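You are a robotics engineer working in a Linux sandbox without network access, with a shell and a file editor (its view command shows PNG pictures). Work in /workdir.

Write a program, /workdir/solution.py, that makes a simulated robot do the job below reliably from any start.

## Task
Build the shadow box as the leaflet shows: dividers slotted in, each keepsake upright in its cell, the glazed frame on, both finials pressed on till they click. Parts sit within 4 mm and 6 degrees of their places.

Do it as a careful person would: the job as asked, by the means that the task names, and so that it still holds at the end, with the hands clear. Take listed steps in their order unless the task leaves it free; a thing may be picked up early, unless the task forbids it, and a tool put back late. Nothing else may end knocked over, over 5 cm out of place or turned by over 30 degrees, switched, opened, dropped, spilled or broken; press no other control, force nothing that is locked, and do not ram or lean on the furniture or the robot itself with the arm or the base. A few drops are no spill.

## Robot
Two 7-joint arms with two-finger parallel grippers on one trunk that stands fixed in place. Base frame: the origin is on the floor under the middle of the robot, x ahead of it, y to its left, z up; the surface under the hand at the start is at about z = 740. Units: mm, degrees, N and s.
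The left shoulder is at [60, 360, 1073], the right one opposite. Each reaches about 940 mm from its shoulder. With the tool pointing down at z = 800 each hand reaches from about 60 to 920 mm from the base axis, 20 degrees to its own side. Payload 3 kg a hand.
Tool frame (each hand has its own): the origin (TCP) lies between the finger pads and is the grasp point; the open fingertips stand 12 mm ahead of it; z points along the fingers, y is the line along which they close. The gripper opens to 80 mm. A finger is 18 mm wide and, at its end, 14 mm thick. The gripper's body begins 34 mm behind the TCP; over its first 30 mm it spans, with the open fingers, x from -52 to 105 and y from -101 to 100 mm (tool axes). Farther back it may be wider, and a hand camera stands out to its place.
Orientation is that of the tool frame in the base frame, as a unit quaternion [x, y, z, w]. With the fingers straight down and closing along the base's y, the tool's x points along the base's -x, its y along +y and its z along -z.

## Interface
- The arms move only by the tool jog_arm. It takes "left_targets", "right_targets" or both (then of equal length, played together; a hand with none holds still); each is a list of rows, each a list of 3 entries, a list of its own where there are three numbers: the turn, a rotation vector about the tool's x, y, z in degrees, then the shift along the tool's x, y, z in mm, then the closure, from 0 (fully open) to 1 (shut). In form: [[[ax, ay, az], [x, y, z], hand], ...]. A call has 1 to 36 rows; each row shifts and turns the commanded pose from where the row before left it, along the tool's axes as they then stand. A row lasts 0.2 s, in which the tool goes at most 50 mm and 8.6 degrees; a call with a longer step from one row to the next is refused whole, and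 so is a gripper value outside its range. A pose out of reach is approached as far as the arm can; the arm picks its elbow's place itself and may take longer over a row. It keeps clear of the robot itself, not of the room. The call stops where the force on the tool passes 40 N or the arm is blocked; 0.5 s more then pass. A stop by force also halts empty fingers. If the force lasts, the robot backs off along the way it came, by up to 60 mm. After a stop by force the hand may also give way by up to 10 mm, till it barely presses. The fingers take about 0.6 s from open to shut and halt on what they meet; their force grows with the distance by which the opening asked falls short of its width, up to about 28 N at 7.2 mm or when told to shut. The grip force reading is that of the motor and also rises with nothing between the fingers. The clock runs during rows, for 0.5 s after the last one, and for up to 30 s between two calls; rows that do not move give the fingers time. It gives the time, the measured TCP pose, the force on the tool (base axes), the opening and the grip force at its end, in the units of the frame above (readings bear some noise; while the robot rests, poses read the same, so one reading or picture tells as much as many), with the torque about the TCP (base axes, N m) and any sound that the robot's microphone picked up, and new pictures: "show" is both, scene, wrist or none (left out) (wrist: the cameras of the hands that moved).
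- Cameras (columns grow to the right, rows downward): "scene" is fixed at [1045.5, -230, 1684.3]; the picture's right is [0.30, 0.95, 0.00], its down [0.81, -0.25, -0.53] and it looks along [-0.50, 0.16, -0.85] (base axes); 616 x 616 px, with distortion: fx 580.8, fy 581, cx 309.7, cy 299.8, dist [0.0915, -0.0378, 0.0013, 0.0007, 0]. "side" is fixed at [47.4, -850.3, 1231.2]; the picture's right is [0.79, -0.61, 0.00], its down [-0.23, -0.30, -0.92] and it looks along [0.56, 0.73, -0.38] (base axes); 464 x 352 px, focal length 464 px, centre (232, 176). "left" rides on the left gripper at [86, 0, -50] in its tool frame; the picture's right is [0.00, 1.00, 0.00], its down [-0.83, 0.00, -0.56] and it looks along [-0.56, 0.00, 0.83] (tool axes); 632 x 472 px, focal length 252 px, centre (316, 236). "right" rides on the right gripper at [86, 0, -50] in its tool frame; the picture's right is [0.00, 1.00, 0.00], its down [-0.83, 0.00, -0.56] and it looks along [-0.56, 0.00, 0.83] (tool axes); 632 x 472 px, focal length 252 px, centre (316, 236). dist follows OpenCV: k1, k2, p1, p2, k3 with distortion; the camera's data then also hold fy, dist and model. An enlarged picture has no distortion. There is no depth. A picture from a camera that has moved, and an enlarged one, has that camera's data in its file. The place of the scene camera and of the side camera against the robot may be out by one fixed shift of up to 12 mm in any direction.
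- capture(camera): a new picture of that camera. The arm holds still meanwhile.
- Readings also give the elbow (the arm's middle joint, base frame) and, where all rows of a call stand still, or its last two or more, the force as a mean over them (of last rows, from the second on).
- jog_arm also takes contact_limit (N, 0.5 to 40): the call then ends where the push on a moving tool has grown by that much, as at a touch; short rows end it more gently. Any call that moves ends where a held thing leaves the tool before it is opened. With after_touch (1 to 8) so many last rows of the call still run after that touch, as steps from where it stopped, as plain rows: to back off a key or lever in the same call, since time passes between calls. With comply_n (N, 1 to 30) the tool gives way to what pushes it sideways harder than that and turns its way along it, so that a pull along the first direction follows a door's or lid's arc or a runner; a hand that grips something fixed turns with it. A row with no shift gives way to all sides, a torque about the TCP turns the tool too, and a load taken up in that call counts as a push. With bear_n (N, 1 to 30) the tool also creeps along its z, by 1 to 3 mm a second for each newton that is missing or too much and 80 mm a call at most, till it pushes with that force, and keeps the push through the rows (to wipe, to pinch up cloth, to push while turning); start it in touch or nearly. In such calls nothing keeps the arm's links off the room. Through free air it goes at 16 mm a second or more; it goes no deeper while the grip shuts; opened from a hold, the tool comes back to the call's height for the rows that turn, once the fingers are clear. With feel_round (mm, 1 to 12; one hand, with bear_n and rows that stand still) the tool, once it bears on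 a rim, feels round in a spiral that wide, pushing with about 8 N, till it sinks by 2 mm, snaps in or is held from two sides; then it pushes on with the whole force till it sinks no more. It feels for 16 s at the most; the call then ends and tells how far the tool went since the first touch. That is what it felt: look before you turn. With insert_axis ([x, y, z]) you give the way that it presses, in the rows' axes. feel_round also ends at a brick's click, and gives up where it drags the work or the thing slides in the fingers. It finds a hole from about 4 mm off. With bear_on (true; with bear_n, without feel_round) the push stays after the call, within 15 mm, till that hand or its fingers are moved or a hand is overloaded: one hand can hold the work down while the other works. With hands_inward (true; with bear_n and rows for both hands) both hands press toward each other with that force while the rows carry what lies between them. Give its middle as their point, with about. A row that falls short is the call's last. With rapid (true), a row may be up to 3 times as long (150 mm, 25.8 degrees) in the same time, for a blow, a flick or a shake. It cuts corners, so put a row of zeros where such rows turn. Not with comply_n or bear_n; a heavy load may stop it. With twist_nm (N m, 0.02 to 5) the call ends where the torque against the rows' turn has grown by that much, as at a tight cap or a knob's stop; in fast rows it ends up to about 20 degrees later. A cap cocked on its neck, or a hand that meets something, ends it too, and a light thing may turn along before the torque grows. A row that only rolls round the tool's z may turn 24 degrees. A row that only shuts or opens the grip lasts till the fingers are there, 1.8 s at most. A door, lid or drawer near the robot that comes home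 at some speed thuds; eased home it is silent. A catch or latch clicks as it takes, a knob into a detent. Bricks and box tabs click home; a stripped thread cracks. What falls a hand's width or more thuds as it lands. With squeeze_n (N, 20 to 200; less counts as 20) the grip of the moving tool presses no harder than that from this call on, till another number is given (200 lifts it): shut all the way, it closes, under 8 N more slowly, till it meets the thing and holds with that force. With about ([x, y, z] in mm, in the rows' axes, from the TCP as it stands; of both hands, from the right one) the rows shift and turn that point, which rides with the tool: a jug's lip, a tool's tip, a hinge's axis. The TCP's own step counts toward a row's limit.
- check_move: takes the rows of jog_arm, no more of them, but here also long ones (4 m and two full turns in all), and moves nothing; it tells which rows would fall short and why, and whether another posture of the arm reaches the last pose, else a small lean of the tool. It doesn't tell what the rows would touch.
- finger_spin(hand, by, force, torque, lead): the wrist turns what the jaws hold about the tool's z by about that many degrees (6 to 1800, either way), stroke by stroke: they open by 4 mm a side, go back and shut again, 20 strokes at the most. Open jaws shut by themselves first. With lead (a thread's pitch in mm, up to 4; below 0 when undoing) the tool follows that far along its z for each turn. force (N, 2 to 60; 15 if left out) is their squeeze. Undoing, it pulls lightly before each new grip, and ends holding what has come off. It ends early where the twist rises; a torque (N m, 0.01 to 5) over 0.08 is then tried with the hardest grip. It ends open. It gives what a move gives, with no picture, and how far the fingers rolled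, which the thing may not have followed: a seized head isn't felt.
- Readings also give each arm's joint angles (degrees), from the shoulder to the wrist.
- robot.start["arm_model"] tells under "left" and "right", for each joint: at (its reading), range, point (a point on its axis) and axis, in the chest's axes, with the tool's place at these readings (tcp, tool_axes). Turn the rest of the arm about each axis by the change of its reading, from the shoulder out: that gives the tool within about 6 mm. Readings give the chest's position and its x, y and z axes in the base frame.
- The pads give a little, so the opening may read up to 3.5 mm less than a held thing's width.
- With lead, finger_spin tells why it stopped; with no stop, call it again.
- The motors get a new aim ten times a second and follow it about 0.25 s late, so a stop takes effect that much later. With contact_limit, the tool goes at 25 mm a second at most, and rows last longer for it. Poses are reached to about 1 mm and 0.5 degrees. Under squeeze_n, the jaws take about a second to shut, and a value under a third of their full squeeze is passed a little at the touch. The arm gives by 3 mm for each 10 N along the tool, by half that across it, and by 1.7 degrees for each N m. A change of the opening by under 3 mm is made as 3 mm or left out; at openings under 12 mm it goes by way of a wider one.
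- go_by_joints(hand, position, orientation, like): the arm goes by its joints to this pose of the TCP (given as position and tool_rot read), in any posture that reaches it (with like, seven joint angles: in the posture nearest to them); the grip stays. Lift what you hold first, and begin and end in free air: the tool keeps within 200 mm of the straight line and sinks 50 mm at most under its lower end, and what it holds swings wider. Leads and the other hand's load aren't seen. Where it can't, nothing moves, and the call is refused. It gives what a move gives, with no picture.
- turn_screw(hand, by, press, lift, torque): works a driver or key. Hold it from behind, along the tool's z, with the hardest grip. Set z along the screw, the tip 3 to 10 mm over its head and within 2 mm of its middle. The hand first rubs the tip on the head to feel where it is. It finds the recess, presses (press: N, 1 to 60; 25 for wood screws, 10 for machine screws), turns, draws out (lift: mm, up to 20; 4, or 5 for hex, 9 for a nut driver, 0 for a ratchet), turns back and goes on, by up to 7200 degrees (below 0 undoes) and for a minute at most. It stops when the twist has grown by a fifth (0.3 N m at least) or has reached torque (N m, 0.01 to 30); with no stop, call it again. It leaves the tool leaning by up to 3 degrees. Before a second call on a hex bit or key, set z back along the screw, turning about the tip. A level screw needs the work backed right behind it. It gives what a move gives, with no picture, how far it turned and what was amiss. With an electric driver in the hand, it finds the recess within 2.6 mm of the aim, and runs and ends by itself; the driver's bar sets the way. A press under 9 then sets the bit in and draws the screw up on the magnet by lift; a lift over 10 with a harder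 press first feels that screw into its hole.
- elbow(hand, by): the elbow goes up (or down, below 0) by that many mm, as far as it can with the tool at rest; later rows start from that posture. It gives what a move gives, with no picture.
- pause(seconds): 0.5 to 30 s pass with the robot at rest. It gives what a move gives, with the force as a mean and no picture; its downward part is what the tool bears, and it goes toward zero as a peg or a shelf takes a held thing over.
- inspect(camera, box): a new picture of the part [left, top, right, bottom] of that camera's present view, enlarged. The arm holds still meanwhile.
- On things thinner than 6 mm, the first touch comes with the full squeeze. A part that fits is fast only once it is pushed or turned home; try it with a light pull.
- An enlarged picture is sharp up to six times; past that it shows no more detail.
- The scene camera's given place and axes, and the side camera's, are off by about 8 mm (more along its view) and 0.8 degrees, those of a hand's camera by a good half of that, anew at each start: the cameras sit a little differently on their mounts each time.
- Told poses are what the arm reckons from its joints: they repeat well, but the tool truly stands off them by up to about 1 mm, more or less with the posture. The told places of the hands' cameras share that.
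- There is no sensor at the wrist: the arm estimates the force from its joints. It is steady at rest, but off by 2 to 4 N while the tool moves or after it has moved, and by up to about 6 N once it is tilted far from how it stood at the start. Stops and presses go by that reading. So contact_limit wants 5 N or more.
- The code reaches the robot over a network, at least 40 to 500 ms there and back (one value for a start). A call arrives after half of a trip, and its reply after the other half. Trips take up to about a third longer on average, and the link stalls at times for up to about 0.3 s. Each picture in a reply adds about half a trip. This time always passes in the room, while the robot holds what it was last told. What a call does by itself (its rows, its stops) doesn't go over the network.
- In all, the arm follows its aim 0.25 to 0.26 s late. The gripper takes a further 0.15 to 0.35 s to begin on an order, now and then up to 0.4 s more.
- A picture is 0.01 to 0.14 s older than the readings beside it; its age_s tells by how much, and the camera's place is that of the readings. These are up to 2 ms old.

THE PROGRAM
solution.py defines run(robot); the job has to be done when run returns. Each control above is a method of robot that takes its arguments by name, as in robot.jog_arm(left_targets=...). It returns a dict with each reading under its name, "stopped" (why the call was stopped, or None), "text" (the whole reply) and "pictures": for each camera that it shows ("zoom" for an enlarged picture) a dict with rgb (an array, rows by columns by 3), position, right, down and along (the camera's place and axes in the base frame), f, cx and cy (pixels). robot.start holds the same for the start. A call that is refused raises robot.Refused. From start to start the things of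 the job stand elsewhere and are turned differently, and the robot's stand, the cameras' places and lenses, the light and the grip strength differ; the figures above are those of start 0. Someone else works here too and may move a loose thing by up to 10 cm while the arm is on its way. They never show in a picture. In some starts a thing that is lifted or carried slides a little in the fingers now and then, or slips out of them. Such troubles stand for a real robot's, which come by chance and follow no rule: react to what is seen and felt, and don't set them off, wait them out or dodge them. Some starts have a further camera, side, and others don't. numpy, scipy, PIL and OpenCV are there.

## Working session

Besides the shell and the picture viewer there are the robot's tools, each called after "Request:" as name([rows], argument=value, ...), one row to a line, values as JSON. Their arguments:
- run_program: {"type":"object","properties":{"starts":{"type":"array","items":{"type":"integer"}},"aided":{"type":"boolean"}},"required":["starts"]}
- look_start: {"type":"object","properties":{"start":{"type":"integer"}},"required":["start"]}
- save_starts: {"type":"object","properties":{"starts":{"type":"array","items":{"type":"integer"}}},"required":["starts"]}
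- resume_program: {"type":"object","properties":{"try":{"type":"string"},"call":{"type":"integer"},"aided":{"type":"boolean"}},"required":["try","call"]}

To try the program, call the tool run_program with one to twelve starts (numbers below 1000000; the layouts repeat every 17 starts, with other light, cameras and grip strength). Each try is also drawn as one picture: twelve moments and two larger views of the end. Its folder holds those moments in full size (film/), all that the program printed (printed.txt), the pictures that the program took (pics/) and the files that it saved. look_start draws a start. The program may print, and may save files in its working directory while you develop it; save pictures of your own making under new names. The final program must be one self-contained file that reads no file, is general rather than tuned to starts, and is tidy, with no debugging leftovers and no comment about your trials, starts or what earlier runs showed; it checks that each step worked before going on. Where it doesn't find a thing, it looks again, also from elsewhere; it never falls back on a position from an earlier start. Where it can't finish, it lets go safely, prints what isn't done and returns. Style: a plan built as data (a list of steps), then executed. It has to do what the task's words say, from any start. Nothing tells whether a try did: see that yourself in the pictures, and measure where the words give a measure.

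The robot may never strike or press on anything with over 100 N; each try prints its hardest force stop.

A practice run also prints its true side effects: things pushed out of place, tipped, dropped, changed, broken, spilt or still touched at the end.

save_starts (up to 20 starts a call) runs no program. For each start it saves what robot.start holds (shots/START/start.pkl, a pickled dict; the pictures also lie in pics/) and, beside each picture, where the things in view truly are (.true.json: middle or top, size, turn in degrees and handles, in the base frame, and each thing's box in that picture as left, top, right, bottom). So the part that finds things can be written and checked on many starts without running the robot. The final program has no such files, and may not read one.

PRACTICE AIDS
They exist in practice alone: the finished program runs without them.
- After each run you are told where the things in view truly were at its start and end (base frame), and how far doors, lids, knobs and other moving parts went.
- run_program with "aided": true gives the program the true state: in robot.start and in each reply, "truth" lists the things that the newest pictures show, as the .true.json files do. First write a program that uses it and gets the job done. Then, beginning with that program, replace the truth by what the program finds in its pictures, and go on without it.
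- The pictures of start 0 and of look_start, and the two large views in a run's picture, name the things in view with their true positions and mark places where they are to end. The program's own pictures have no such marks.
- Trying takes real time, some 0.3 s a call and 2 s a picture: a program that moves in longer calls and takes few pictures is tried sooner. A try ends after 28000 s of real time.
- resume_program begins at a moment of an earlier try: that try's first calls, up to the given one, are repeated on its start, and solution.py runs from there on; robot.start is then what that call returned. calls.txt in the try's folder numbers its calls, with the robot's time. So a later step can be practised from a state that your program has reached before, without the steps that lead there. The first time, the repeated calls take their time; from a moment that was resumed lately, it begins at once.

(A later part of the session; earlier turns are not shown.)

```bash
cd /workdir; wc -l src/*; cat src/p0* src/p1* src/p2*
```

```text
   16 src/p0_head.py
   83 src/p1_geometry.py
  244 src/p2_things.py
  179 src/p3_vision.py
  122 src/p4_round.py
   85 src/p5_search.py
  128 src/p6_arm.py
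  228 src/p7_scene.py
  321 src/p8_looking.py
  344 src/p9_build.py
 1750 total
"""Build the shadow box: dividers, keepsakes, glazed frame, finials.

The hand cameras are calibrated on the empty case, every part is found by laying a model of
its shape and colour on the pictures, and each step of PLAN is checked before the next begins.
Units: mm, degrees, N.
"""
import contextlib
import itertools
import math
from dataclasses import dataclass

import cv2
import numpy as np
from scipy.ndimage import gaussian_filter, uniform_filter1d
from scipy.optimize import minimize

# ---------------------------------------------------------------- geometry

X, Y, Z = np.eye(3)
SIDES = np.array([-1, 1])
CIRCLE = np.array([(math.cos(a), math.sin(a), 0) for a in np.radians(np.arange(0, 360, 15))])
SPHERE = np.vstack([np.roll(CIRCLE, k, axis=1) for k in range(3)])


def unit(vector):
    return np.asarray(vector, float) / max(np.linalg.norm(vector), 1e-9)


def turn(vector):
    """The rotation matrix of a rotation vector in degrees."""
    return cv2.Rodrigues(np.radians(np.asarray(vector, float)))[0]


def angle_between(a, b):
    return math.degrees(math.acos(np.clip(unit(a) @ unit(b), -1, 1)))


def heading(vector):
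    return math.degrees(math.atan2(vector[1], vector[0]))


def swing(a, b):
    """The rotation vector that takes direction a to direction b by the shortest way."""
    axis = np.cross(a, b)
    return (unit(axis) if np.linalg.norm(axis) > 1e-9 else X) * angle_between(a, b)


def wrapped(angle, middle=0.0, period=360.0):
    return (angle - middle + period / 2) % period - period / 2 + middle


def corners(xs, ys, zs):
    return np.array(list(itertools.product(xs, ys, zs)), float)


class Pose:
    """A rigid placement. Calling it maps points, `@` chains two of them."""

    def __init__(self, p=(0, 0, 0), R=np.eye(3)):
        self.p, self.R = np.array(p, float), R

    @classmethod
    def level(cls, x, y, z, yaw):
        return cls((x, y, z), turn(Z * yaw))

    def __call__(self, points):
        return np.asarray(points, float) @ self.R.T + self.p

    def __matmul__(self, other):
        return Pose(self(other.p), self.R @ other.R)

    @property
    def inverse(self):
        return Pose(-self.p @ self.R, self.R.T)

    @property
    def yaw(self):
        return heading(self.R[:, 0])

    @property
    def tilt(self):
        return angle_between(self.R[:, 2], Z)

    def shifted(self, shift):
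        return Pose(self.p + shift, self.R)

    def at_height(self, z):
        return Pose((*self.p[:2], z), self.R)

    def nudged(self, change):
        """Shifted (first three numbers) and turned (last three) in its own axes."""
        return self @ Pose(change[:3], turn(change[3:]))


def pointing_down(yaw=0.0, lean=0.0):
    """Tool axes with the fingers down; with lean they point ahead, away from the camera's side."""
    return turn(Z * yaw) @ turn(Y * -lean) @ np.diag([-1.0, 1.0, -1.0])


# ---------------------------------------------------------------- the things

TABLE_Z, MAT_Z, RACK_Z = 740.0, 748.0, 753.0
FINGERTIP = 12.0    # ahead of the TCP


@dataclass(frozen=True)
class Paint:
    """A colour: hue, chroma and log2 brightness against the surroundings, each with its spread."""

    hue: tuple
    chroma: tuple
    light: tuple

    def misfit(self, colours):
        along, across, light = np.moveaxis(colours @ turn(Z * self.hue[0]), -1, 0)
        return (((along - self.chroma[0]) / self.chroma[1]) ** 2 + (across / self.width) ** 2
                + ((light - self.light[0]) / self.light[1]) ** 2)

    @property
    def width(self):
        return 0.02 + max(self.chroma) * math.radians(self.hue[1])

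    def match(self, colours):
        return ramp(self.misfit(colours), 12, 4)

    def density(self, colours):
        return (1 + self.misfit(colours) / 10) ** -6.5 / (15 * self.width * self.chroma[1] * self.light[1])


GREEN = Paint((134, 6), (0.43, 0.11), (-0.4, 0.5))
LEAF = Paint((86, 5), (0.37, 0.07), (0.0, 0.5))
BLUE = Paint((223, 5), (0.52, 0.12), (0.1, 0.5))
PURPLE = Paint((272, 4), (0.46, 0.1), (0.15, 0.45))
PINK = Paint((347, 7), (0.44, 0.11), (0.4, 0.5))
ORANGE = Paint((22, 2), (0.72, 0.07), (0.6, 0.45))
RED = Paint((2, 3), (0.63, 0.07), (-0.2, 0.6))
TAN = Paint((28, 2), (0.45, 0.07), (0.3, 0.5))
BROWN = Paint((25, 4), (0.35, 0.09), (-0.4, 0.4))
GOLD = Paint((38, 3), (0.70, 0.09), (0.0, 0.7))
EGG = Paint((198, 5), (0.21, 0.04), (0.7, 0.45))
WHITE = Paint((20, 10), (0.08, 0.04), (0.85, 0.25))
CREAM = Paint((27, 8), (0.14, 0.04), (0.3, 0.45))
SILVER = Paint((25, 15), (0.05, 0.08), (-0.4, 0.4))
BLACK = Paint((10, 15), (0.05, 0.06), (-1.8, 0.45))
BLACKER_THAN_SHADE = Paint((10, 15), (0.06, 0.07), (-2.0, 0.3))
TEAL = Paint((181, 5), (0.44, 0.09), (-0.1, 0.6))
YELLOW = Paint((39, 2), (0.72, 0.06), (0.1, 0.6))
GILT = Paint((38, 2), (0.61, 0.06), (0.2, 0.6))
GREY = Paint((30, 45), (-0.04, 0.09), (0.0, 0.7))
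DARK = Paint((0, 45), (0.04, 0.1), (-1.8, 0.45))


@dataclass(frozen=True)
class Grip:
    """A way to hold a thing: the tool's pose in the thing's axes, and the opening that it reads."""

    pose: Pose
    width: float
    cost: float = 0
    symmetric: bool = True      # it serves as well when turned as the thing may be


def strung(corner_points):
    """Points close together along the lines from each of these to the next."""
    ends = np.array(corner_points, float)
    return np.vstack([ends[:1], *(np.linspace(a, b, math.ceil(np.linalg.norm(a - b) / 2) + 1)[1:]
                                  for a, b in zip(ends, ends[1:]))])


@dataclass(eq=False)
class Round:
    """A kind of thing turned about its upright axis; its origin is the middle of its foot."""

    name: str
    hold: tuple         # height of the fingertips, and the opening there, when held from above
    waist: tuple        # height and opening at the part by which it is held when it lies
    marks: list         # (paint, radius, height) of discs that tell it from afar
    layers: list        # (paint, outline as (radius, height) pairs) of convex layers, lowest first

    def __post_init__(self):
        self.paints, outlines = zip(*self.layers)
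        self.pieces = [(number, self.rings(outline)) for number, outline in enumerate(outlines, 1)]
        self.points, self.solids = np.vstack([self.rings(strung(outline)) for outline in outlines]), []
        self.height, self.foot = self.points[:, 2].max(), outlines[0][0][0]
        self.middle = Z * self.height / 2
        self.radius = np.linalg.norm(self.points - self.middle, axis=1).max()
        self.turns = [Pose.level(0, 0, 0, yaw) for yaw in range(0, 360, 18)]
        self.grips = [self.grip(self.hold[0] + 3 + abs(lean) / 12, self.hold[1], lean, 3, abs(lean) / 3)
                      for lean in sorted(range(-40, 41, 8), key=abs)]
        self.turning_grips = [self.grip(*self.waist, side * lean, 6) for lean in range(30, 180, 8) for side in SIDES]
        # Upside down, it goes from one hand to another that faces it and closes crosswise.
        crosswise = Grip(Pose.level(0, 0, 0, 90) @ self.grips[0].pose, self.hold[1])
        self.relays = [(self.grip(*self.waist, lean, 4), crosswise) for lean in (180, 162, -162)]
        self.offers = [turn(X * side * 90) @ turn(Z * yaw) for side in SIDES for yaw in (90, -90)]

    @staticmethod
    def rings(outline):
        return np.vstack([CIRCLE * radius + Z * height for radius, height in outline])

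    @staticmethod
    def grip(height, width, lean, depth, cost=0):
        R = pointing_down(0, lean)
        return Grip(Pose(Z * height - R[:, 2] * (FINGERTIP - depth), R), width, cost)

    def lying(self, middle, axis):
        """The pose that puts its middle there and its upright axis along `axis`."""
        R = turn(Z * heading(axis)) @ turn(Y * angle_between(axis, Z))
        return Pose(middle - R @ self.middle, R)


@dataclass(eq=False)
class Box:
    """A kind of rectangular thing; its origin is the middle of its underside, x its long way."""

    name: str
    paint: Paint
    tint: tuple             # weights of red, green and blue by which it stands out
    outside: tuple          # half length, half width and the two heights of the edges that show
    inside: tuple = None    # the same for its hollow
    studs: tuple = ()       # tops of what sticks out of it
    grips: tuple = ()

    def __post_init__(self):
        self.half, self.height = np.array(self.outside[:2]), self.outside[3]
        self.middle = Z * self.height / 2
        self.turns = [Pose(), Pose.level(0, 0, 0, 180)]
        (x, y), heights = self.half, (0, self.height)
        self.hull = corners(x * SIDES, y * SIDES, heights)
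        self.solids = [self.hull]
        if self.inside:
            self.solids = [corners(side * np.array(xs), side * np.array(ys), heights) for side in SIDES
                           for xs, ys in (((-x, x), (self.inside[1], y)), ((self.inside[0], x), (-y, y)))]
        rims = [strung(solid[[1, 3, 7, 5, 1]]) for solid in self.solids]
        self.points = np.vstack([*rims, *(CIRCLE * 3 + stud for stud in self.studs), self.hull])


class Divider(Box):
    """A strip on edge, with two notches that open to its top or its foot."""

    def __init__(self, name, paint, tint, half_length, notch, open_at, catches):
        super().__init__(name, paint, tint, (half_length, 2, 0, 27))
        self.catches = catches      # heights over its seat at which it enters slots
        self.flat = Box(name, paint, tint, (half_length, 13.5, 0, 4))
        self.paints, self.radius = [paint], half_length + 1
        teeth = (notch + 2.5, half_length), (2.5 - notch, notch - 2.5), (-half_length, -notch - 2.5)
        self.pieces = [(1, corners(xs, (-2, 2), (13.5, open_at))) for xs in teeth]
        self.pieces.append((1, corners(half_length * SIDES, (-2, 2), (13.5, 27 - open_at))))
        self.grips = sorted((self.by_faces(x, yaw, lean) for x in (0, 16, -16, 56, -56) for yaw in (0, 180)
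                             for lean in (0, 10, -10, 20, -20)), key=lambda grip: grip.cost)
        # Lying flat, it is taken by its edges at one end, and the other hand takes the other end.
        self.relays = [(self.by_edges(x, side * (90 + askew), depth), self.by_faces(x - 130, 0, 0))
                       for x in (74, 60) for side in SIDES for askew in (0, 15, -15, 30, -30) for depth in (1, 3, 6)]
        self.offers = [turn(Z * yaw) @ turn(X * roll) for yaw in (90, -90) for roll in (45, -45)]

    @staticmethod
    def by_faces(x, yaw, lean):
        return Grip(Pose((x, 0, 25), pointing_down(yaw, lean)), 3.5, abs(x) / 6 + abs(lean) / 2)

    def by_edges(self, x, roll, depth):
        R = turn(X * roll) @ pointing_down(180)
        askew = math.radians(abs(abs(roll) - 90))
        beyond = depth + 13.5 * math.sin(askew)
        pose = Pose(self.middle + X * x + R[:, 2] * (beyond - FINGERTIP), R)
        return Grip(pose, 27 * math.cos(askew) + 4 * math.sin(askew) - 1, 30 * askew + 6 / depth + (74 - x) / 7)


FRAME_GRIPS = [Grip(Pose((x, y, 16.8), pointing_down(yaw + flip)), 15.6, cost)
               for x, y, yaw, cost in ((0, 91, 0, 0), (103, 0, 90, 12)) for flip in (0, 180)]
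RING = np.array([0, 105.5, 4])

MAT = Box('mat', GREY, (-1, 0, 1), (420, 170, 8, 8))
RACK = Box('rack', BROWN, (1, 0, -1), (65, 70, 0, 16))
CASE = Box('case', DARK, (-0.33, -0.33, -0.33), (108.6, 96.65, 0.5, 34), (96.7, 84.8, 6.7, 33.8),
           studs=((-103, 0, 53), (103, 0, 53), RING))
FRAME = Box('glazed frame', GILT, (0.5, 0.5, -1), (110.7, 98.7, 11.6, 11.6), (95, 83, 11.6, 11.6), grips=FRAME_GRIPS)
LONG_DIVIDER = Divider('long divider', TEAL, (-1, 0.5, 0.5), 100, 33, 27, catches=(28,))
SHORT_DIVIDER = Divider('short divider', YELLOW, (0.3, 0.7, -1), 88, 29, 0, catches=(28, 11.5))

BOTTLE = Round('ink bottle', (17.5, 13.5), (7, 26), [(GREEN, 12, 12)],
               [(GREEN, [(13.3, 0), (13.5, 13.5), (7, 17)]), (GREEN, [(7.3, 17), (7, 25)])])
WATCH = Round('watch face', (5, 34.8), (5, 34.8), [(WHITE, 16, 11)],
              [(SILVER, [(17.8, 0), (18, 9), (17, 11)]), (WHITE, [(16.3, 11)])])
REEL = Round('cotton reel', (18, 26.8), (12.5, 26.8), [(RED, 13, 4), (TAN, 13, 25)],
             [(TAN, [(14, 0), (14, 3)]), (RED, [(12.7, 3), (12.7, 22)]), (TAN, [(14, 22), (14, 25)])])
THIMBLE = Round('thimble', (10, 17.8), (9, 19), [(BLUE, 10, 10)], [(BLUE, [(10.5, 0), (9, 16), (5, 22)])])
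ROSE = Round('rose', (9, 32.2), (9, 32.2), [(PINK, 15, 12)],
             [(LEAF, [(13, 0), (13, 3)]), (PINK, [(8, 3), (17, 10), (16, 14), (10, 17.5)])])
TOADSTOOL = Round('toadstool', (11, 31.2), (14, 31.2), [(ORANGE, 15, 17)],
                  [(CREAM, [(13, 0), (11.5, 3)]), (CREAM, [(7, 3), (7, 11)]),
                   (ORANGE, [(7, 11), (15.5, 12), (16.5, 16), (13, 22.5), (6, 26)])])
NEST = Round('nest', (15, 14.6), (8, 36.6), [(EGG, 7, 19), (BROWN, 18, 10)],
             [(BROWN, [(15, 0), (19, 5), (18.5, 12.5)]), (EGG, [(8, 14), (8, 20), (4, 24)])])
KNOB = Round('china knob', (11, 28.5), (13.5, 28.5), [(PURPLE, 14, 15)],
             [(GOLD, [(11, 0), (11, 2), (6, 3)]), (GOLD, [(6, 3), (6, 9)]),
              (PURPLE, [(6, 9), (15, 10), (15, 17.5), (8, 22), (4, 23)])])
COG = Round('cog', (6, 14.8), (2, 35.6), [(GOLD, 16, 5)],
            [(GOLD, [(17.5, 0), (17.5, 4)]), (GOLD, [(7.5, 4), (7.5, 12)]), (GOLD, [(4, 12)])])
FINIAL = Round('finial', (3.5, 14), (5, 14), [(BLACKER_THAN_SHADE, 7, 7)],
               [(BLACK, [(7.5, 0), (7.5, 8), (6, 13), (2, 17)])])


# ---------------------------------------------------------------- the plan


@dataclass(frozen=True)
class Step:
    """One step of the leaflet. The place is in the case's axes: x from peg to peg, y to the ring."""

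    action: str
    kind: object
    x: float
    y: float
    z: float
    yaw: float = 0

    @property
    def place(self):
        return Pose.level(self.x, self.y, self.z, self.yaw)

    def __str__(self):
        return f"{self.action.replace('_', ' ')} the {self.kind.name} at ({self.x}, {self.y})"


PLAN = [
    Step('slot_in', LONG_DIVIDER, 0, 29, 6),
    Step('slot_in', LONG_DIVIDER, 0, -29, 6),
    Step('slot_in', SHORT_DIVIDER, 33, 0, 6, 90),
    Step('slot_in', SHORT_DIVIDER, -33, 0, 6, 90),
    Step('stand_in', BOTTLE, 66, 58, 6),
    Step('stand_in', WATCH, 0, 58, 6),
    Step('stand_in', REEL, -66, 58, 6),
    Step('stand_in', THIMBLE, 66, 0, 6),
    Step('stand_in', ROSE, 0, 0, 6),
    Step('stand_in', TOADSTOOL, -66, 0, 6),
    Step('stand_in', NEST, 66, -58, 6),
    Step('stand_in', KNOB, 0, -58, 6),
    Step('stand_in', COG, -66, -58, 6),
    Step('lay_on', FRAME, 0, 0, 34),
    Step('press_on', FINIAL, 103, 0, 46.5),
    Step('press_on', FINIAL, -103, 0, 46.5),
]
```

```bash
cd /workdir; cat src/p3* src/p4* src/p5*
```

```text
# ---------------------------------------------------------------- pictures


def ramp(values, zero, one):
    return np.clip((values - zero) / (one - zero), 0, 1)


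def fill_hull(image, pixels, value):
    hull = cv2.convexHull(np.clip(pixels * 16, -1e6, 1e6).round().astype(np.int32))
    cv2.fillConvexPoly(image, hull, value, shift=4)


class View:
    """A picture of a hand's camera, together with where that hand stood."""

    def __init__(self, picture, arm):
        self.arm, self.tool, self.opening, self.load = arm, arm.measured, arm.opening, arm.load_hulls()
        u, _, v = np.linalg.svd(np.stack([picture[k] for k in ('right', 'down', 'along')], 1))
        self.told = Pose(picture['position'], u @ v)
        self.f = picture['f']
        self.centre = np.array([picture['cx'], picture['cy']]) - 0.5
        self.raw = cv2.GaussianBlur(picture['rgb'].astype(np.float32), (0, 0), 0.7)
        self.size = np.array(self.raw.shape[1::-1])

    @property
    def camera(self):
        return self.told @ self.arm.mount

    @property
    def rgb(self):
        return self.raw * self.arm.white_balance

    def project(self, points, camera=None):
        seen = (camera or self.camera).inverse(points)
        return seen[..., :2] / np.maximum(seen[..., 2:], 1.0) * self.f + self.centre

    def sample(self, image, pixels):
        """The image's values at these pixels; NaN outside it."""
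        rows = pixels.reshape(len(pixels), -1, 2).astype(np.float32)
        values = cv2.remap(image.astype(np.float32), rows, None, cv2.INTER_LINEAR, borderValue=(np.nan,) * 4)
        return values.reshape(pixels.shape[:-1] + image.shape[2:])

    def clear_of(self, hulls=()):
        """1 where neither the gripper nor one of these convex bodies is in the way, else NaN."""
        clear = np.ones(self.raw.shape[:2], np.float32)
        inner = self.opening / 2 - 1
        fingers = [[*corners((-10, 10), (side * inner, side * (inner + 17)), (-6, 13)),
                    *corners((-13, 13), (side * (inner + 8), side * (inner + 52)), (-36,))]
                   for side in (-1, 1)]
        palm = corners((-52, 24), (-101, 101), (-34, -40))
        for hull in [*map(self.tool, fingers), self.tool(palm), *self.load, *hulls]:
            if self.camera.inverse(hull)[:, 2].max() > 1:
                fill_hull(clear, self.project(hull), np.nan)
        return clear

    def colours(self, distance):
        """Each pixel's chroma (two numbers) and log2 brightness against the 40 mm or so round it."""
        rgb = self.rgb
        top = rgb.max(2)
        shrink = min(1.0, distance / self.f / 4)
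        small = cv2.resize(np.minimum(top, 255), None, fx=shrink, fy=shrink, interpolation=cv2.INTER_AREA)
        around = cv2.resize(cv2.medianBlur(small.astype(np.uint8), 21).astype(np.float32), tuple(self.size))
        hue = np.radians(cv2.cvtColor(rgb, cv2.COLOR_RGB2HSV)[..., 0])
        chroma = (top - rgb.min(2)) / (top + 8)
        return np.dstack([chroma * np.cos(hue), chroma * np.sin(hue), np.log2((top + 4) / (around + 4))])


# ---------------------------------------------------------------- straight-edged things


def box_edges(kind, eye):
    """The edges that bound a box and its hollow as seen from `eye`: (start, end, outward)."""
    edges = []
    for shape, sense in ((kind.outside, 1), (kind.inside, -1)):
        if not shape:
            continue
        half, low, high = np.array([*shape[:2], 0]), shape[2], shape[3]
        facing = {(axis, side): eye[axis] * side > half[axis] for axis in (0, 1) for side in SIDES}
        for (axis, side), faces_eye in facing.items():
            out, along = np.eye(3)[axis] * side, np.eye(3)[1 - axis] * half * 0.87
            middle = out * half + Z * (low if faces_eye == (sense > 0) else high)
            edges.append((middle - along, middle + along, out * sense))
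        for x, y in itertools.product(SIDES, SIDES):
            if sense > 0 and high - low > 20 and facing[0, x] != facing[1, y]:
                corner = half * (x, y, 0)
                edges.append((corner + Z * (low + 3), corner + Z * (high - 3), np.array([x, y, 0])))
    return edges


class EdgePoints:
    """Points of a model's edges, each with the pixel where a view shows that edge."""

    def __init__(self, view, kind, pose, reach):
        edges = box_edges(kind, pose.inverse(view.camera.p))
        start, end, outward = (np.array(part)[:, None] for part in zip(*edges))
        points = start + (end - start) * np.linspace(0, 1, 30)[:, None]
        pixels = view.project(pose(points))
        along = view.project(pose(points + (end - start) * 1e-3)) - pixels
        normals = along[..., ::-1] * (-1, 1) / (np.linalg.norm(along, axis=2, keepdims=True) + 1e-9)
        normals *= np.sign(((view.project(pose(points + outward)) - pixels) * normals).sum(2))[..., None]
        scale = view.f / np.linalg.norm(pose(points) - view.camera.p, axis=2)
        steps = np.linspace(-1, 1, 41) * np.maximum(reach * scale, 2.5)[..., None]
        rays = pixels[:, :, None] + normals[:, :, None] * steps[..., None]
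        width = np.maximum(steps[..., 1:2, None] - steps[..., :1, None], 0.75) * normals[:, :, None]
        image = view.rgb * view.clear_of()[..., None]
        before, after = view.sample(image, rays - width), view.sample(image, rays + width)
        change = np.nan_to_num(before - after)
        fall = change @ kind.tint if reach > 2 else np.linalg.norm(change, axis=3) / 1.7
        light = np.nan_to_num(before + after).mean(3) / 2
        contrast = fall / (light + 25)
        votes = uniform_filter1d(np.minimum(contrast, 0.6), 9 if reach > 2 else 3, axis=1)
        best = np.clip(votes.argmax(2), 1, 39)[..., None]
        near = np.abs(np.arange(41) - best) * (steps[..., 1:2] - steps[..., :1]) <= 1.6
        weights = (np.maximum(fall, 0) * light) ** 2 * near + 1e-9
        offsets = (weights * steps).sum(2) / weights.sum(2)
        self.visible = np.isfinite(view.sample(image, pixels)[..., 0])
        found = self.visible & (np.take_along_axis(contrast, best, 2)[..., 0] > 0.025)
        self.view, self.points, self.normals = view, points[found], normals[found]
        self.pixels = (pixels + normals * offsets[..., None])[found]
        self.scale = scale[found]

    def errors(self, pose, camera=None):
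        """By how many mm each point misses its edge."""
        gap = self.view.project(pose(self.points), camera) - self.pixels
        return (gap * self.normals).sum(1) / self.scale


def least_squares(errors, start, leeway, tolerance):
    """Robust Gauss-Newton; `leeway` is how far each number is expected to lie from zero."""
    x, leeway = np.array(start, float), np.array(leeway, float)
    for _ in range(5):
        r = errors(x)
        J = np.stack([(errors(x + step) - r) / 1e-3 for step in np.eye(len(x)) * 1e-3], 1)
        weighted = J.T / (1 + (r / tolerance) ** 2) ** 2 / 8
        x -= np.linalg.solve(weighted @ J + np.diag(leeway ** -2), weighted @ r + x / leeway ** 2)
    return x


def narrowing(reach):
    return [r for r in (36, 22, 14, 9, 5, 3) if r <= reach] + [1.8, 1.2, 1.2]


def agreement(found, errors):
    """The share of the visible edge points that lie where the model has them."""
    return (np.abs(errors) < 0.6).sum() / max(sum(f.visible.sum() for f in found), 30)


def best_fit(fits):
    return max(fits, key=lambda fit: fit[1])


def fit_edges(kind, pose, views, reach, leeway=(20, 20, 0.01, 0.01, 0.01, 10)):
    """The pose near this one that lays the kind's edges on those in the views, and how well."""
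    change = np.zeros(6)
    for span in narrowing(reach):
        found = [EdgePoints(view, kind, pose.nudged(change), span) for view in views]

        def errors(x):
            return np.concatenate([f.errors(pose.nudged(x)) for f in found])

        change = least_squares(errors, change, leeway, span / 2.5)
    return pose.nudged(change), agreement(found, errors(change))


def calibrate(arm, case, views):
    """From views of the empty case: its pose, how well that fits, and the camera's seat on the hand."""
    case, x = case.at_height(MAT_Z), np.zeros(12)
    leeway = [4, 4, 8, 0.5, 0.5, 0.5, 30, 30, 0.5, 0.01, 0.01, 10]
    for span in [36, *narrowing(36)]:
        arm.mount = Pose().nudged(x[:6])
        found = [EdgePoints(view, CASE, case.nudged(x[6:]), span) for view in views]

        def errors(y):
            return np.concatenate([f.errors(case.nudged(y[6:]), f.view.told.nudged(y[:6])) for f in found])

        x = least_squares(errors, x, leeway, span / 2.5)
    return case.nudged(x[6:]), agreement(found, errors(x)), Pose().nudged(x[:6])


# ---------------------------------------------------------------- silhouettes


class Patch:
    """The part of a view round a thing, with each pixel's odds for each of its paints."""

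    LOW, BIN, BINS = np.array([-1, -1, -3]), np.array([0.025, 0.025, 0.12]), (80, 80, 42)

    def __init__(self, view, kind, pose, reach, hulls):
        middle = pose(kind.middle)
        distance = np.linalg.norm(middle - view.camera.p)
        outline = view.project(middle + (kind.radius + reach + 6) * SPHERE)
        self.size = 140 if isinstance(kind, Round) else 300
        self.origin, self.zoom = outline.min(0), self.size / np.ptp(outline, axis=0)
        pixels = np.dstack(np.meshgrid(*[np.arange(self.size)] * 2)) / self.zoom + self.origin
        colours = view.sample(view.colours(distance) * view.clear_of(hulls)[..., None], pixels)
        self.seen, self.colours = np.isfinite(colours[..., 0]), np.nan_to_num(colours)
        bins = np.clip((self.colours - self.LOW) / self.BIN, 0, np.array(self.BINS) - 1).astype(int)
        self.bins = np.ravel_multi_index(np.moveaxis(bins, 2, 0), self.BINS)
        steps = [np.linalg.norm(np.diff(colours * (3, 3, 1), axis=axis), axis=2) for axis in (0, 1)]
        steps = [np.nan_to_num(step) for step in steps]
        self.edges = [60 * np.clip(step - gaussian_filter(step, 3), 0, 0.1) for step in steps]
        self.view, self.camera, self.kind = view, view.camera, kind
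        self.per_mm = self.size / (2 * (kind.radius + reach + 6))
        self.learn(pose, reach)

    def labels(self, pose):
        """For each pixel, the number of the thing's paint that it would show, else 0."""
        image = np.zeros((self.size, self.size), np.uint8)
        eye_height = (self.camera.p - pose.p) @ pose.R[:, 2]
        for number, points in sorted(self.kind.pieces, key=lambda piece: -abs(piece[1][:, 2].mean() - eye_height)):
            fill_hull(image, (self.view.project(pose(points), self.camera) - self.origin) * self.zoom, number)
        return image

    def density(self, where):
        counts = np.bincount(self.bins[where & self.seen], minlength=math.prod(self.BINS))
        smooth = gaussian_filter(counts.reshape(self.BINS).astype(np.float32), 1.0, truncate=3)
        return smooth.ravel()[self.bins] / (counts.sum() + 30) / self.BIN.prod()

    def learn(self, pose, doubt):
        """Learn the colours round the thing and, once its pose is in little doubt, on it."""
        labels = self.labels(pose)
        away = cv2.distanceTransform((labels == 0).astype(np.uint8), cv2.DIST_L2, 3) / self.per_mm
        ground = self.density((away > doubt) & (away < doubt + 8)) + 0.3
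        odds = [np.zeros(labels.shape)]
        for number, paint in enumerate(self.kind.paints, 1):
            density = paint.density(self.colours)
            if doubt < 2:
                core = cv2.erode((labels == number).astype(np.uint8), np.ones((5, 5))) > 0
                density = 0.3 * density + 0.7 * self.density(core)
            odds.append(np.clip(np.log((density + 0.3) / ground), -3, 3) * self.seen)
        self.odds = np.stack(odds).astype(np.float32)

    def evidence(self, pose):
        """The summed log odds, by area in mm^2, for the thing being at this pose."""
        labels = self.labels(pose)
        outline = sum(edge[np.diff(labels, axis=axis) != 0].sum() for axis, edge in enumerate(self.edges))
        return (np.take_along_axis(self.odds, labels[None], 0).sum() + outline) / self.per_mm ** 2

    def likeness(self, pose):
        """The mean log odds where the thing would show; 0 if too little of it is in view."""
        labels = self.labels(pose)
        shown = max(((labels > 0) & self.seen).sum(), 0.5 * (self.kind.radius * self.per_mm) ** 2)
        return np.take_along_axis(self.odds, labels[None], 0).sum() / shown


def evidence(patches, pose):
    return sum(patch.evidence(pose) for patch in patches)


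def climb(patches, pose, steps):
    """The best pose nearby; `steps` are first steps along x, y, z and about its own axes, 0 for none."""
    steps, kind = np.array(steps, float), patches[0].kind
    free = (np.eye(6)[:len(steps)] * steps[:, None])[steps > 0]

    def moved(x):
        change = x @ free
        R = pose.R @ turn(change[3:])
        return Pose(pose(kind.middle) + change[:3] - R @ kind.middle, R)

    simplex = np.vstack([np.zeros(len(free)), np.eye(len(free))])
    best = minimize(lambda x: -evidence(patches, moved(x)), simplex[0], method='Nelder-Mead',
                    options={'initial_simplex': simplex, 'xatol': 0.04, 'fatol': np.inf, 'maxfev': 260})
    return moved(best.x)


def fit_round(patches, pose, reach):
    """The pose of a round thing near this one, whichever way up it lies; upright in case of doubt."""
    kind = patches[0].kind

    def merit(guess):
        total = evidence(patches, guess)
        return total - 0.08 * abs(total) * (guess.tilt > 60)

    pose = climb(patches, pose, (reach / 2, reach / 2, 2, 0, 0))
    overturned = [-Z, *(turn(axis * tilt) @ Z for axis in CIRCLE[::3] for tilt in (70, 115))]
    for doubt in (1.5, 0.75):
        middle = pose(kind.middle)
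        guesses = sorted((kind.lying(middle, axis) for axis in overturned), key=merit)[-3:]
        guesses += [pose, kind.lying(middle, Z)]
        pose = max((climb(patches, guess, (1.5, 1.5, 1.5, 15, 15)) for guess in guesses), key=merit)
        for patch in patches:
            patch.learn(pose, doubt)
    return climb(patches, pose, (0.6, 0.6, 0.6, 4, 4))


def fit_divider(patches, pose):
    """The pose of a divider near this one, whether it stands, leans or lies."""
    kind = patches[0].kind

    def rolled(guess, roll):
        return guess @ Pose(kind.middle, turn(X * roll)) @ Pose(-kind.middle)

    def best(guesses, steps):
        return max((climb(patches, guess, steps) for guess in guesses), key=lambda fit: evidence(patches, fit))

    pose = best([pose], (10, 10, 10, 0, 4, 4))
    for doubt in (4, 1.5):
        pose = best((rolled(pose, roll) for roll in range(0, 180, 36)), (4, 4, 4, 15, 2, 2))
        for patch in patches:
            patch.learn(pose, doubt)
    return best((rolled(pose, roll) for roll in (0, 180)), (1.5, 1.5, 1.5, 5, 0.7, 0.7))


# ---------------------------------------------------------------- searching the table


class Map:
    """Views laid onto a horizontal grid, to look for shapes by their true size and colour."""

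    def __init__(self, views, low, high, step, hulls=()):
        self.step, self.views = step, views
        axes = [np.arange(a, b, step) for a, b in zip(low[:2], high[:2])]
        self.xy = np.stack(np.meshgrid(*axes, indexing='ij'), -1)
        self.colours = [view.colours(130) * view.clear_of(hulls)[..., None] for view in views]

    def at(self, heights):
        return np.dstack([self.xy, np.broadcast_to(heights, self.xy.shape[:2])])

    def layers(self, paint, *heights):
        """For each view, how well each cell shows the paint at all these heights; NaN if unseen."""
        layers = []
        for view, colours in zip(self.views, self.colours):
            match, layer = paint.match(colours), 1.0
            for z in heights:
                points = self.at(z)
                steep = np.linalg.norm(points - view.camera.p, axis=2) < 1.9 * (view.camera.p[2] - z)
                layer = layer * np.where(steep, view.sample(match, view.project(points)), np.nan)
            layers.append(layer)
        return np.array(layers, np.float32)

    def stencil(self, radius, yaw=0.0):
        """The coordinates, in axes turned by yaw, of the cells round a point."""
        span = np.arange(-math.ceil(radius / self.step), math.ceil(radius / self.step) + 1) * self.step
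        return np.stack(np.meshgrid(span, span, indexing='ij'), -1) @ turn(Z * yaw)[:2, :2]

    @staticmethod
    def means(layers, *shapes):
        """For each shape, the layers' mean under it at each cell."""
        count = np.isfinite(layers).sum(0)
        both = np.dstack([np.nansum(layers, 0) / np.maximum(count, 1), count > 0]).astype(np.float32)
        for shape in shapes:
            sums = cv2.filter2D(both, -1, shape / np.float32(shape.sum()), borderType=cv2.BORDER_CONSTANT)
            yield sums[..., 0] / np.maximum(sums[..., 1], 0.8)

    def peaks(self, score, count):
        for _ in range(count):
            cell = np.unravel_index(score.argmax(), score.shape)
            yield cell
            score = np.where(np.linalg.norm(self.xy - self.xy[cell], axis=2) < 25, -1, score)

    def seek_round(self, kind, ground):
        """The likeliest places of a round thing, as (score, pose), given the ground's height at each cell."""
        scores = []
        for paint, radius, height in kind.marks:
            cells = self.stencil(radius + 16)
            distance = np.linalg.norm(cells, axis=2)
            ring = (distance > radius + 5) & (distance < radius + 16)
            sectors = (ring & (cells @ way[:2] > 0.87 * distance) for way in CIRCLE[::3])
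            on, *beside = self.means(self.layers(paint, ground + height), distance <= radius, *sectors)
            scores.append(on - np.sort(beside, 0)[-3:].mean(0))
        score = (scores[0] + np.mean(scores, 0)) / 2
        return [(score[cell], Pose((*self.xy[cell], ground[cell]))) for cell in self.peaks(score, 10)]

    def seek_box(self, kind, base, yaws=range(0, 180, 3)):
        """The likeliest places of a box, as (score, pose); a box looks the same turned half round."""
        heights = (10, 24) if isinstance(kind, Divider) else (kind.height,)
        layers = self.layers(kind.paint, *(base + height for height in heights))
        band = kind.half[0] - kind.inside[0] if kind.inside else np.inf
        scores = []
        for yaw in yaws:
            along, across = np.moveaxis(kind.half - np.abs(self.stencil(np.hypot(*kind.half) + 20, yaw)), 2, 0)
            depth = np.minimum(along, across)
            flanks = [(np.abs(along + 10) < 5) & (across >= 0), (np.abs(across + 10) < 5) & (along >= 0),
                      np.abs(depth - band - 22) < 8]
            on, *beside = self.means(layers, (depth >= 0) & (depth <= band), *(f for f in flanks if f.any()))
            scores.append(on - np.max(beside, 0))
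        score, best = np.max(scores, 0), np.argmax(scores, 0)
        return [(score[cell], Pose.level(*self.xy[cell], base, yaws[best[cell]])) for cell in self.peaks(score, 3)]

    def seek_divider(self, kind):
        """The likeliest places of a divider that stands, or lies on the mat, the rack or the case."""
        found = self.seek_box(kind, RACK_Z)
        for below in (0, RACK.height, CASE.height):
            found += [(score, pose @ Pose((0, 13.5, 2), turn(X * 90)))
                      for score, pose in self.seek_box(kind.flat, MAT_Z + below)]
        return sorted(found, key=lambda candidate: -candidate[0])
```

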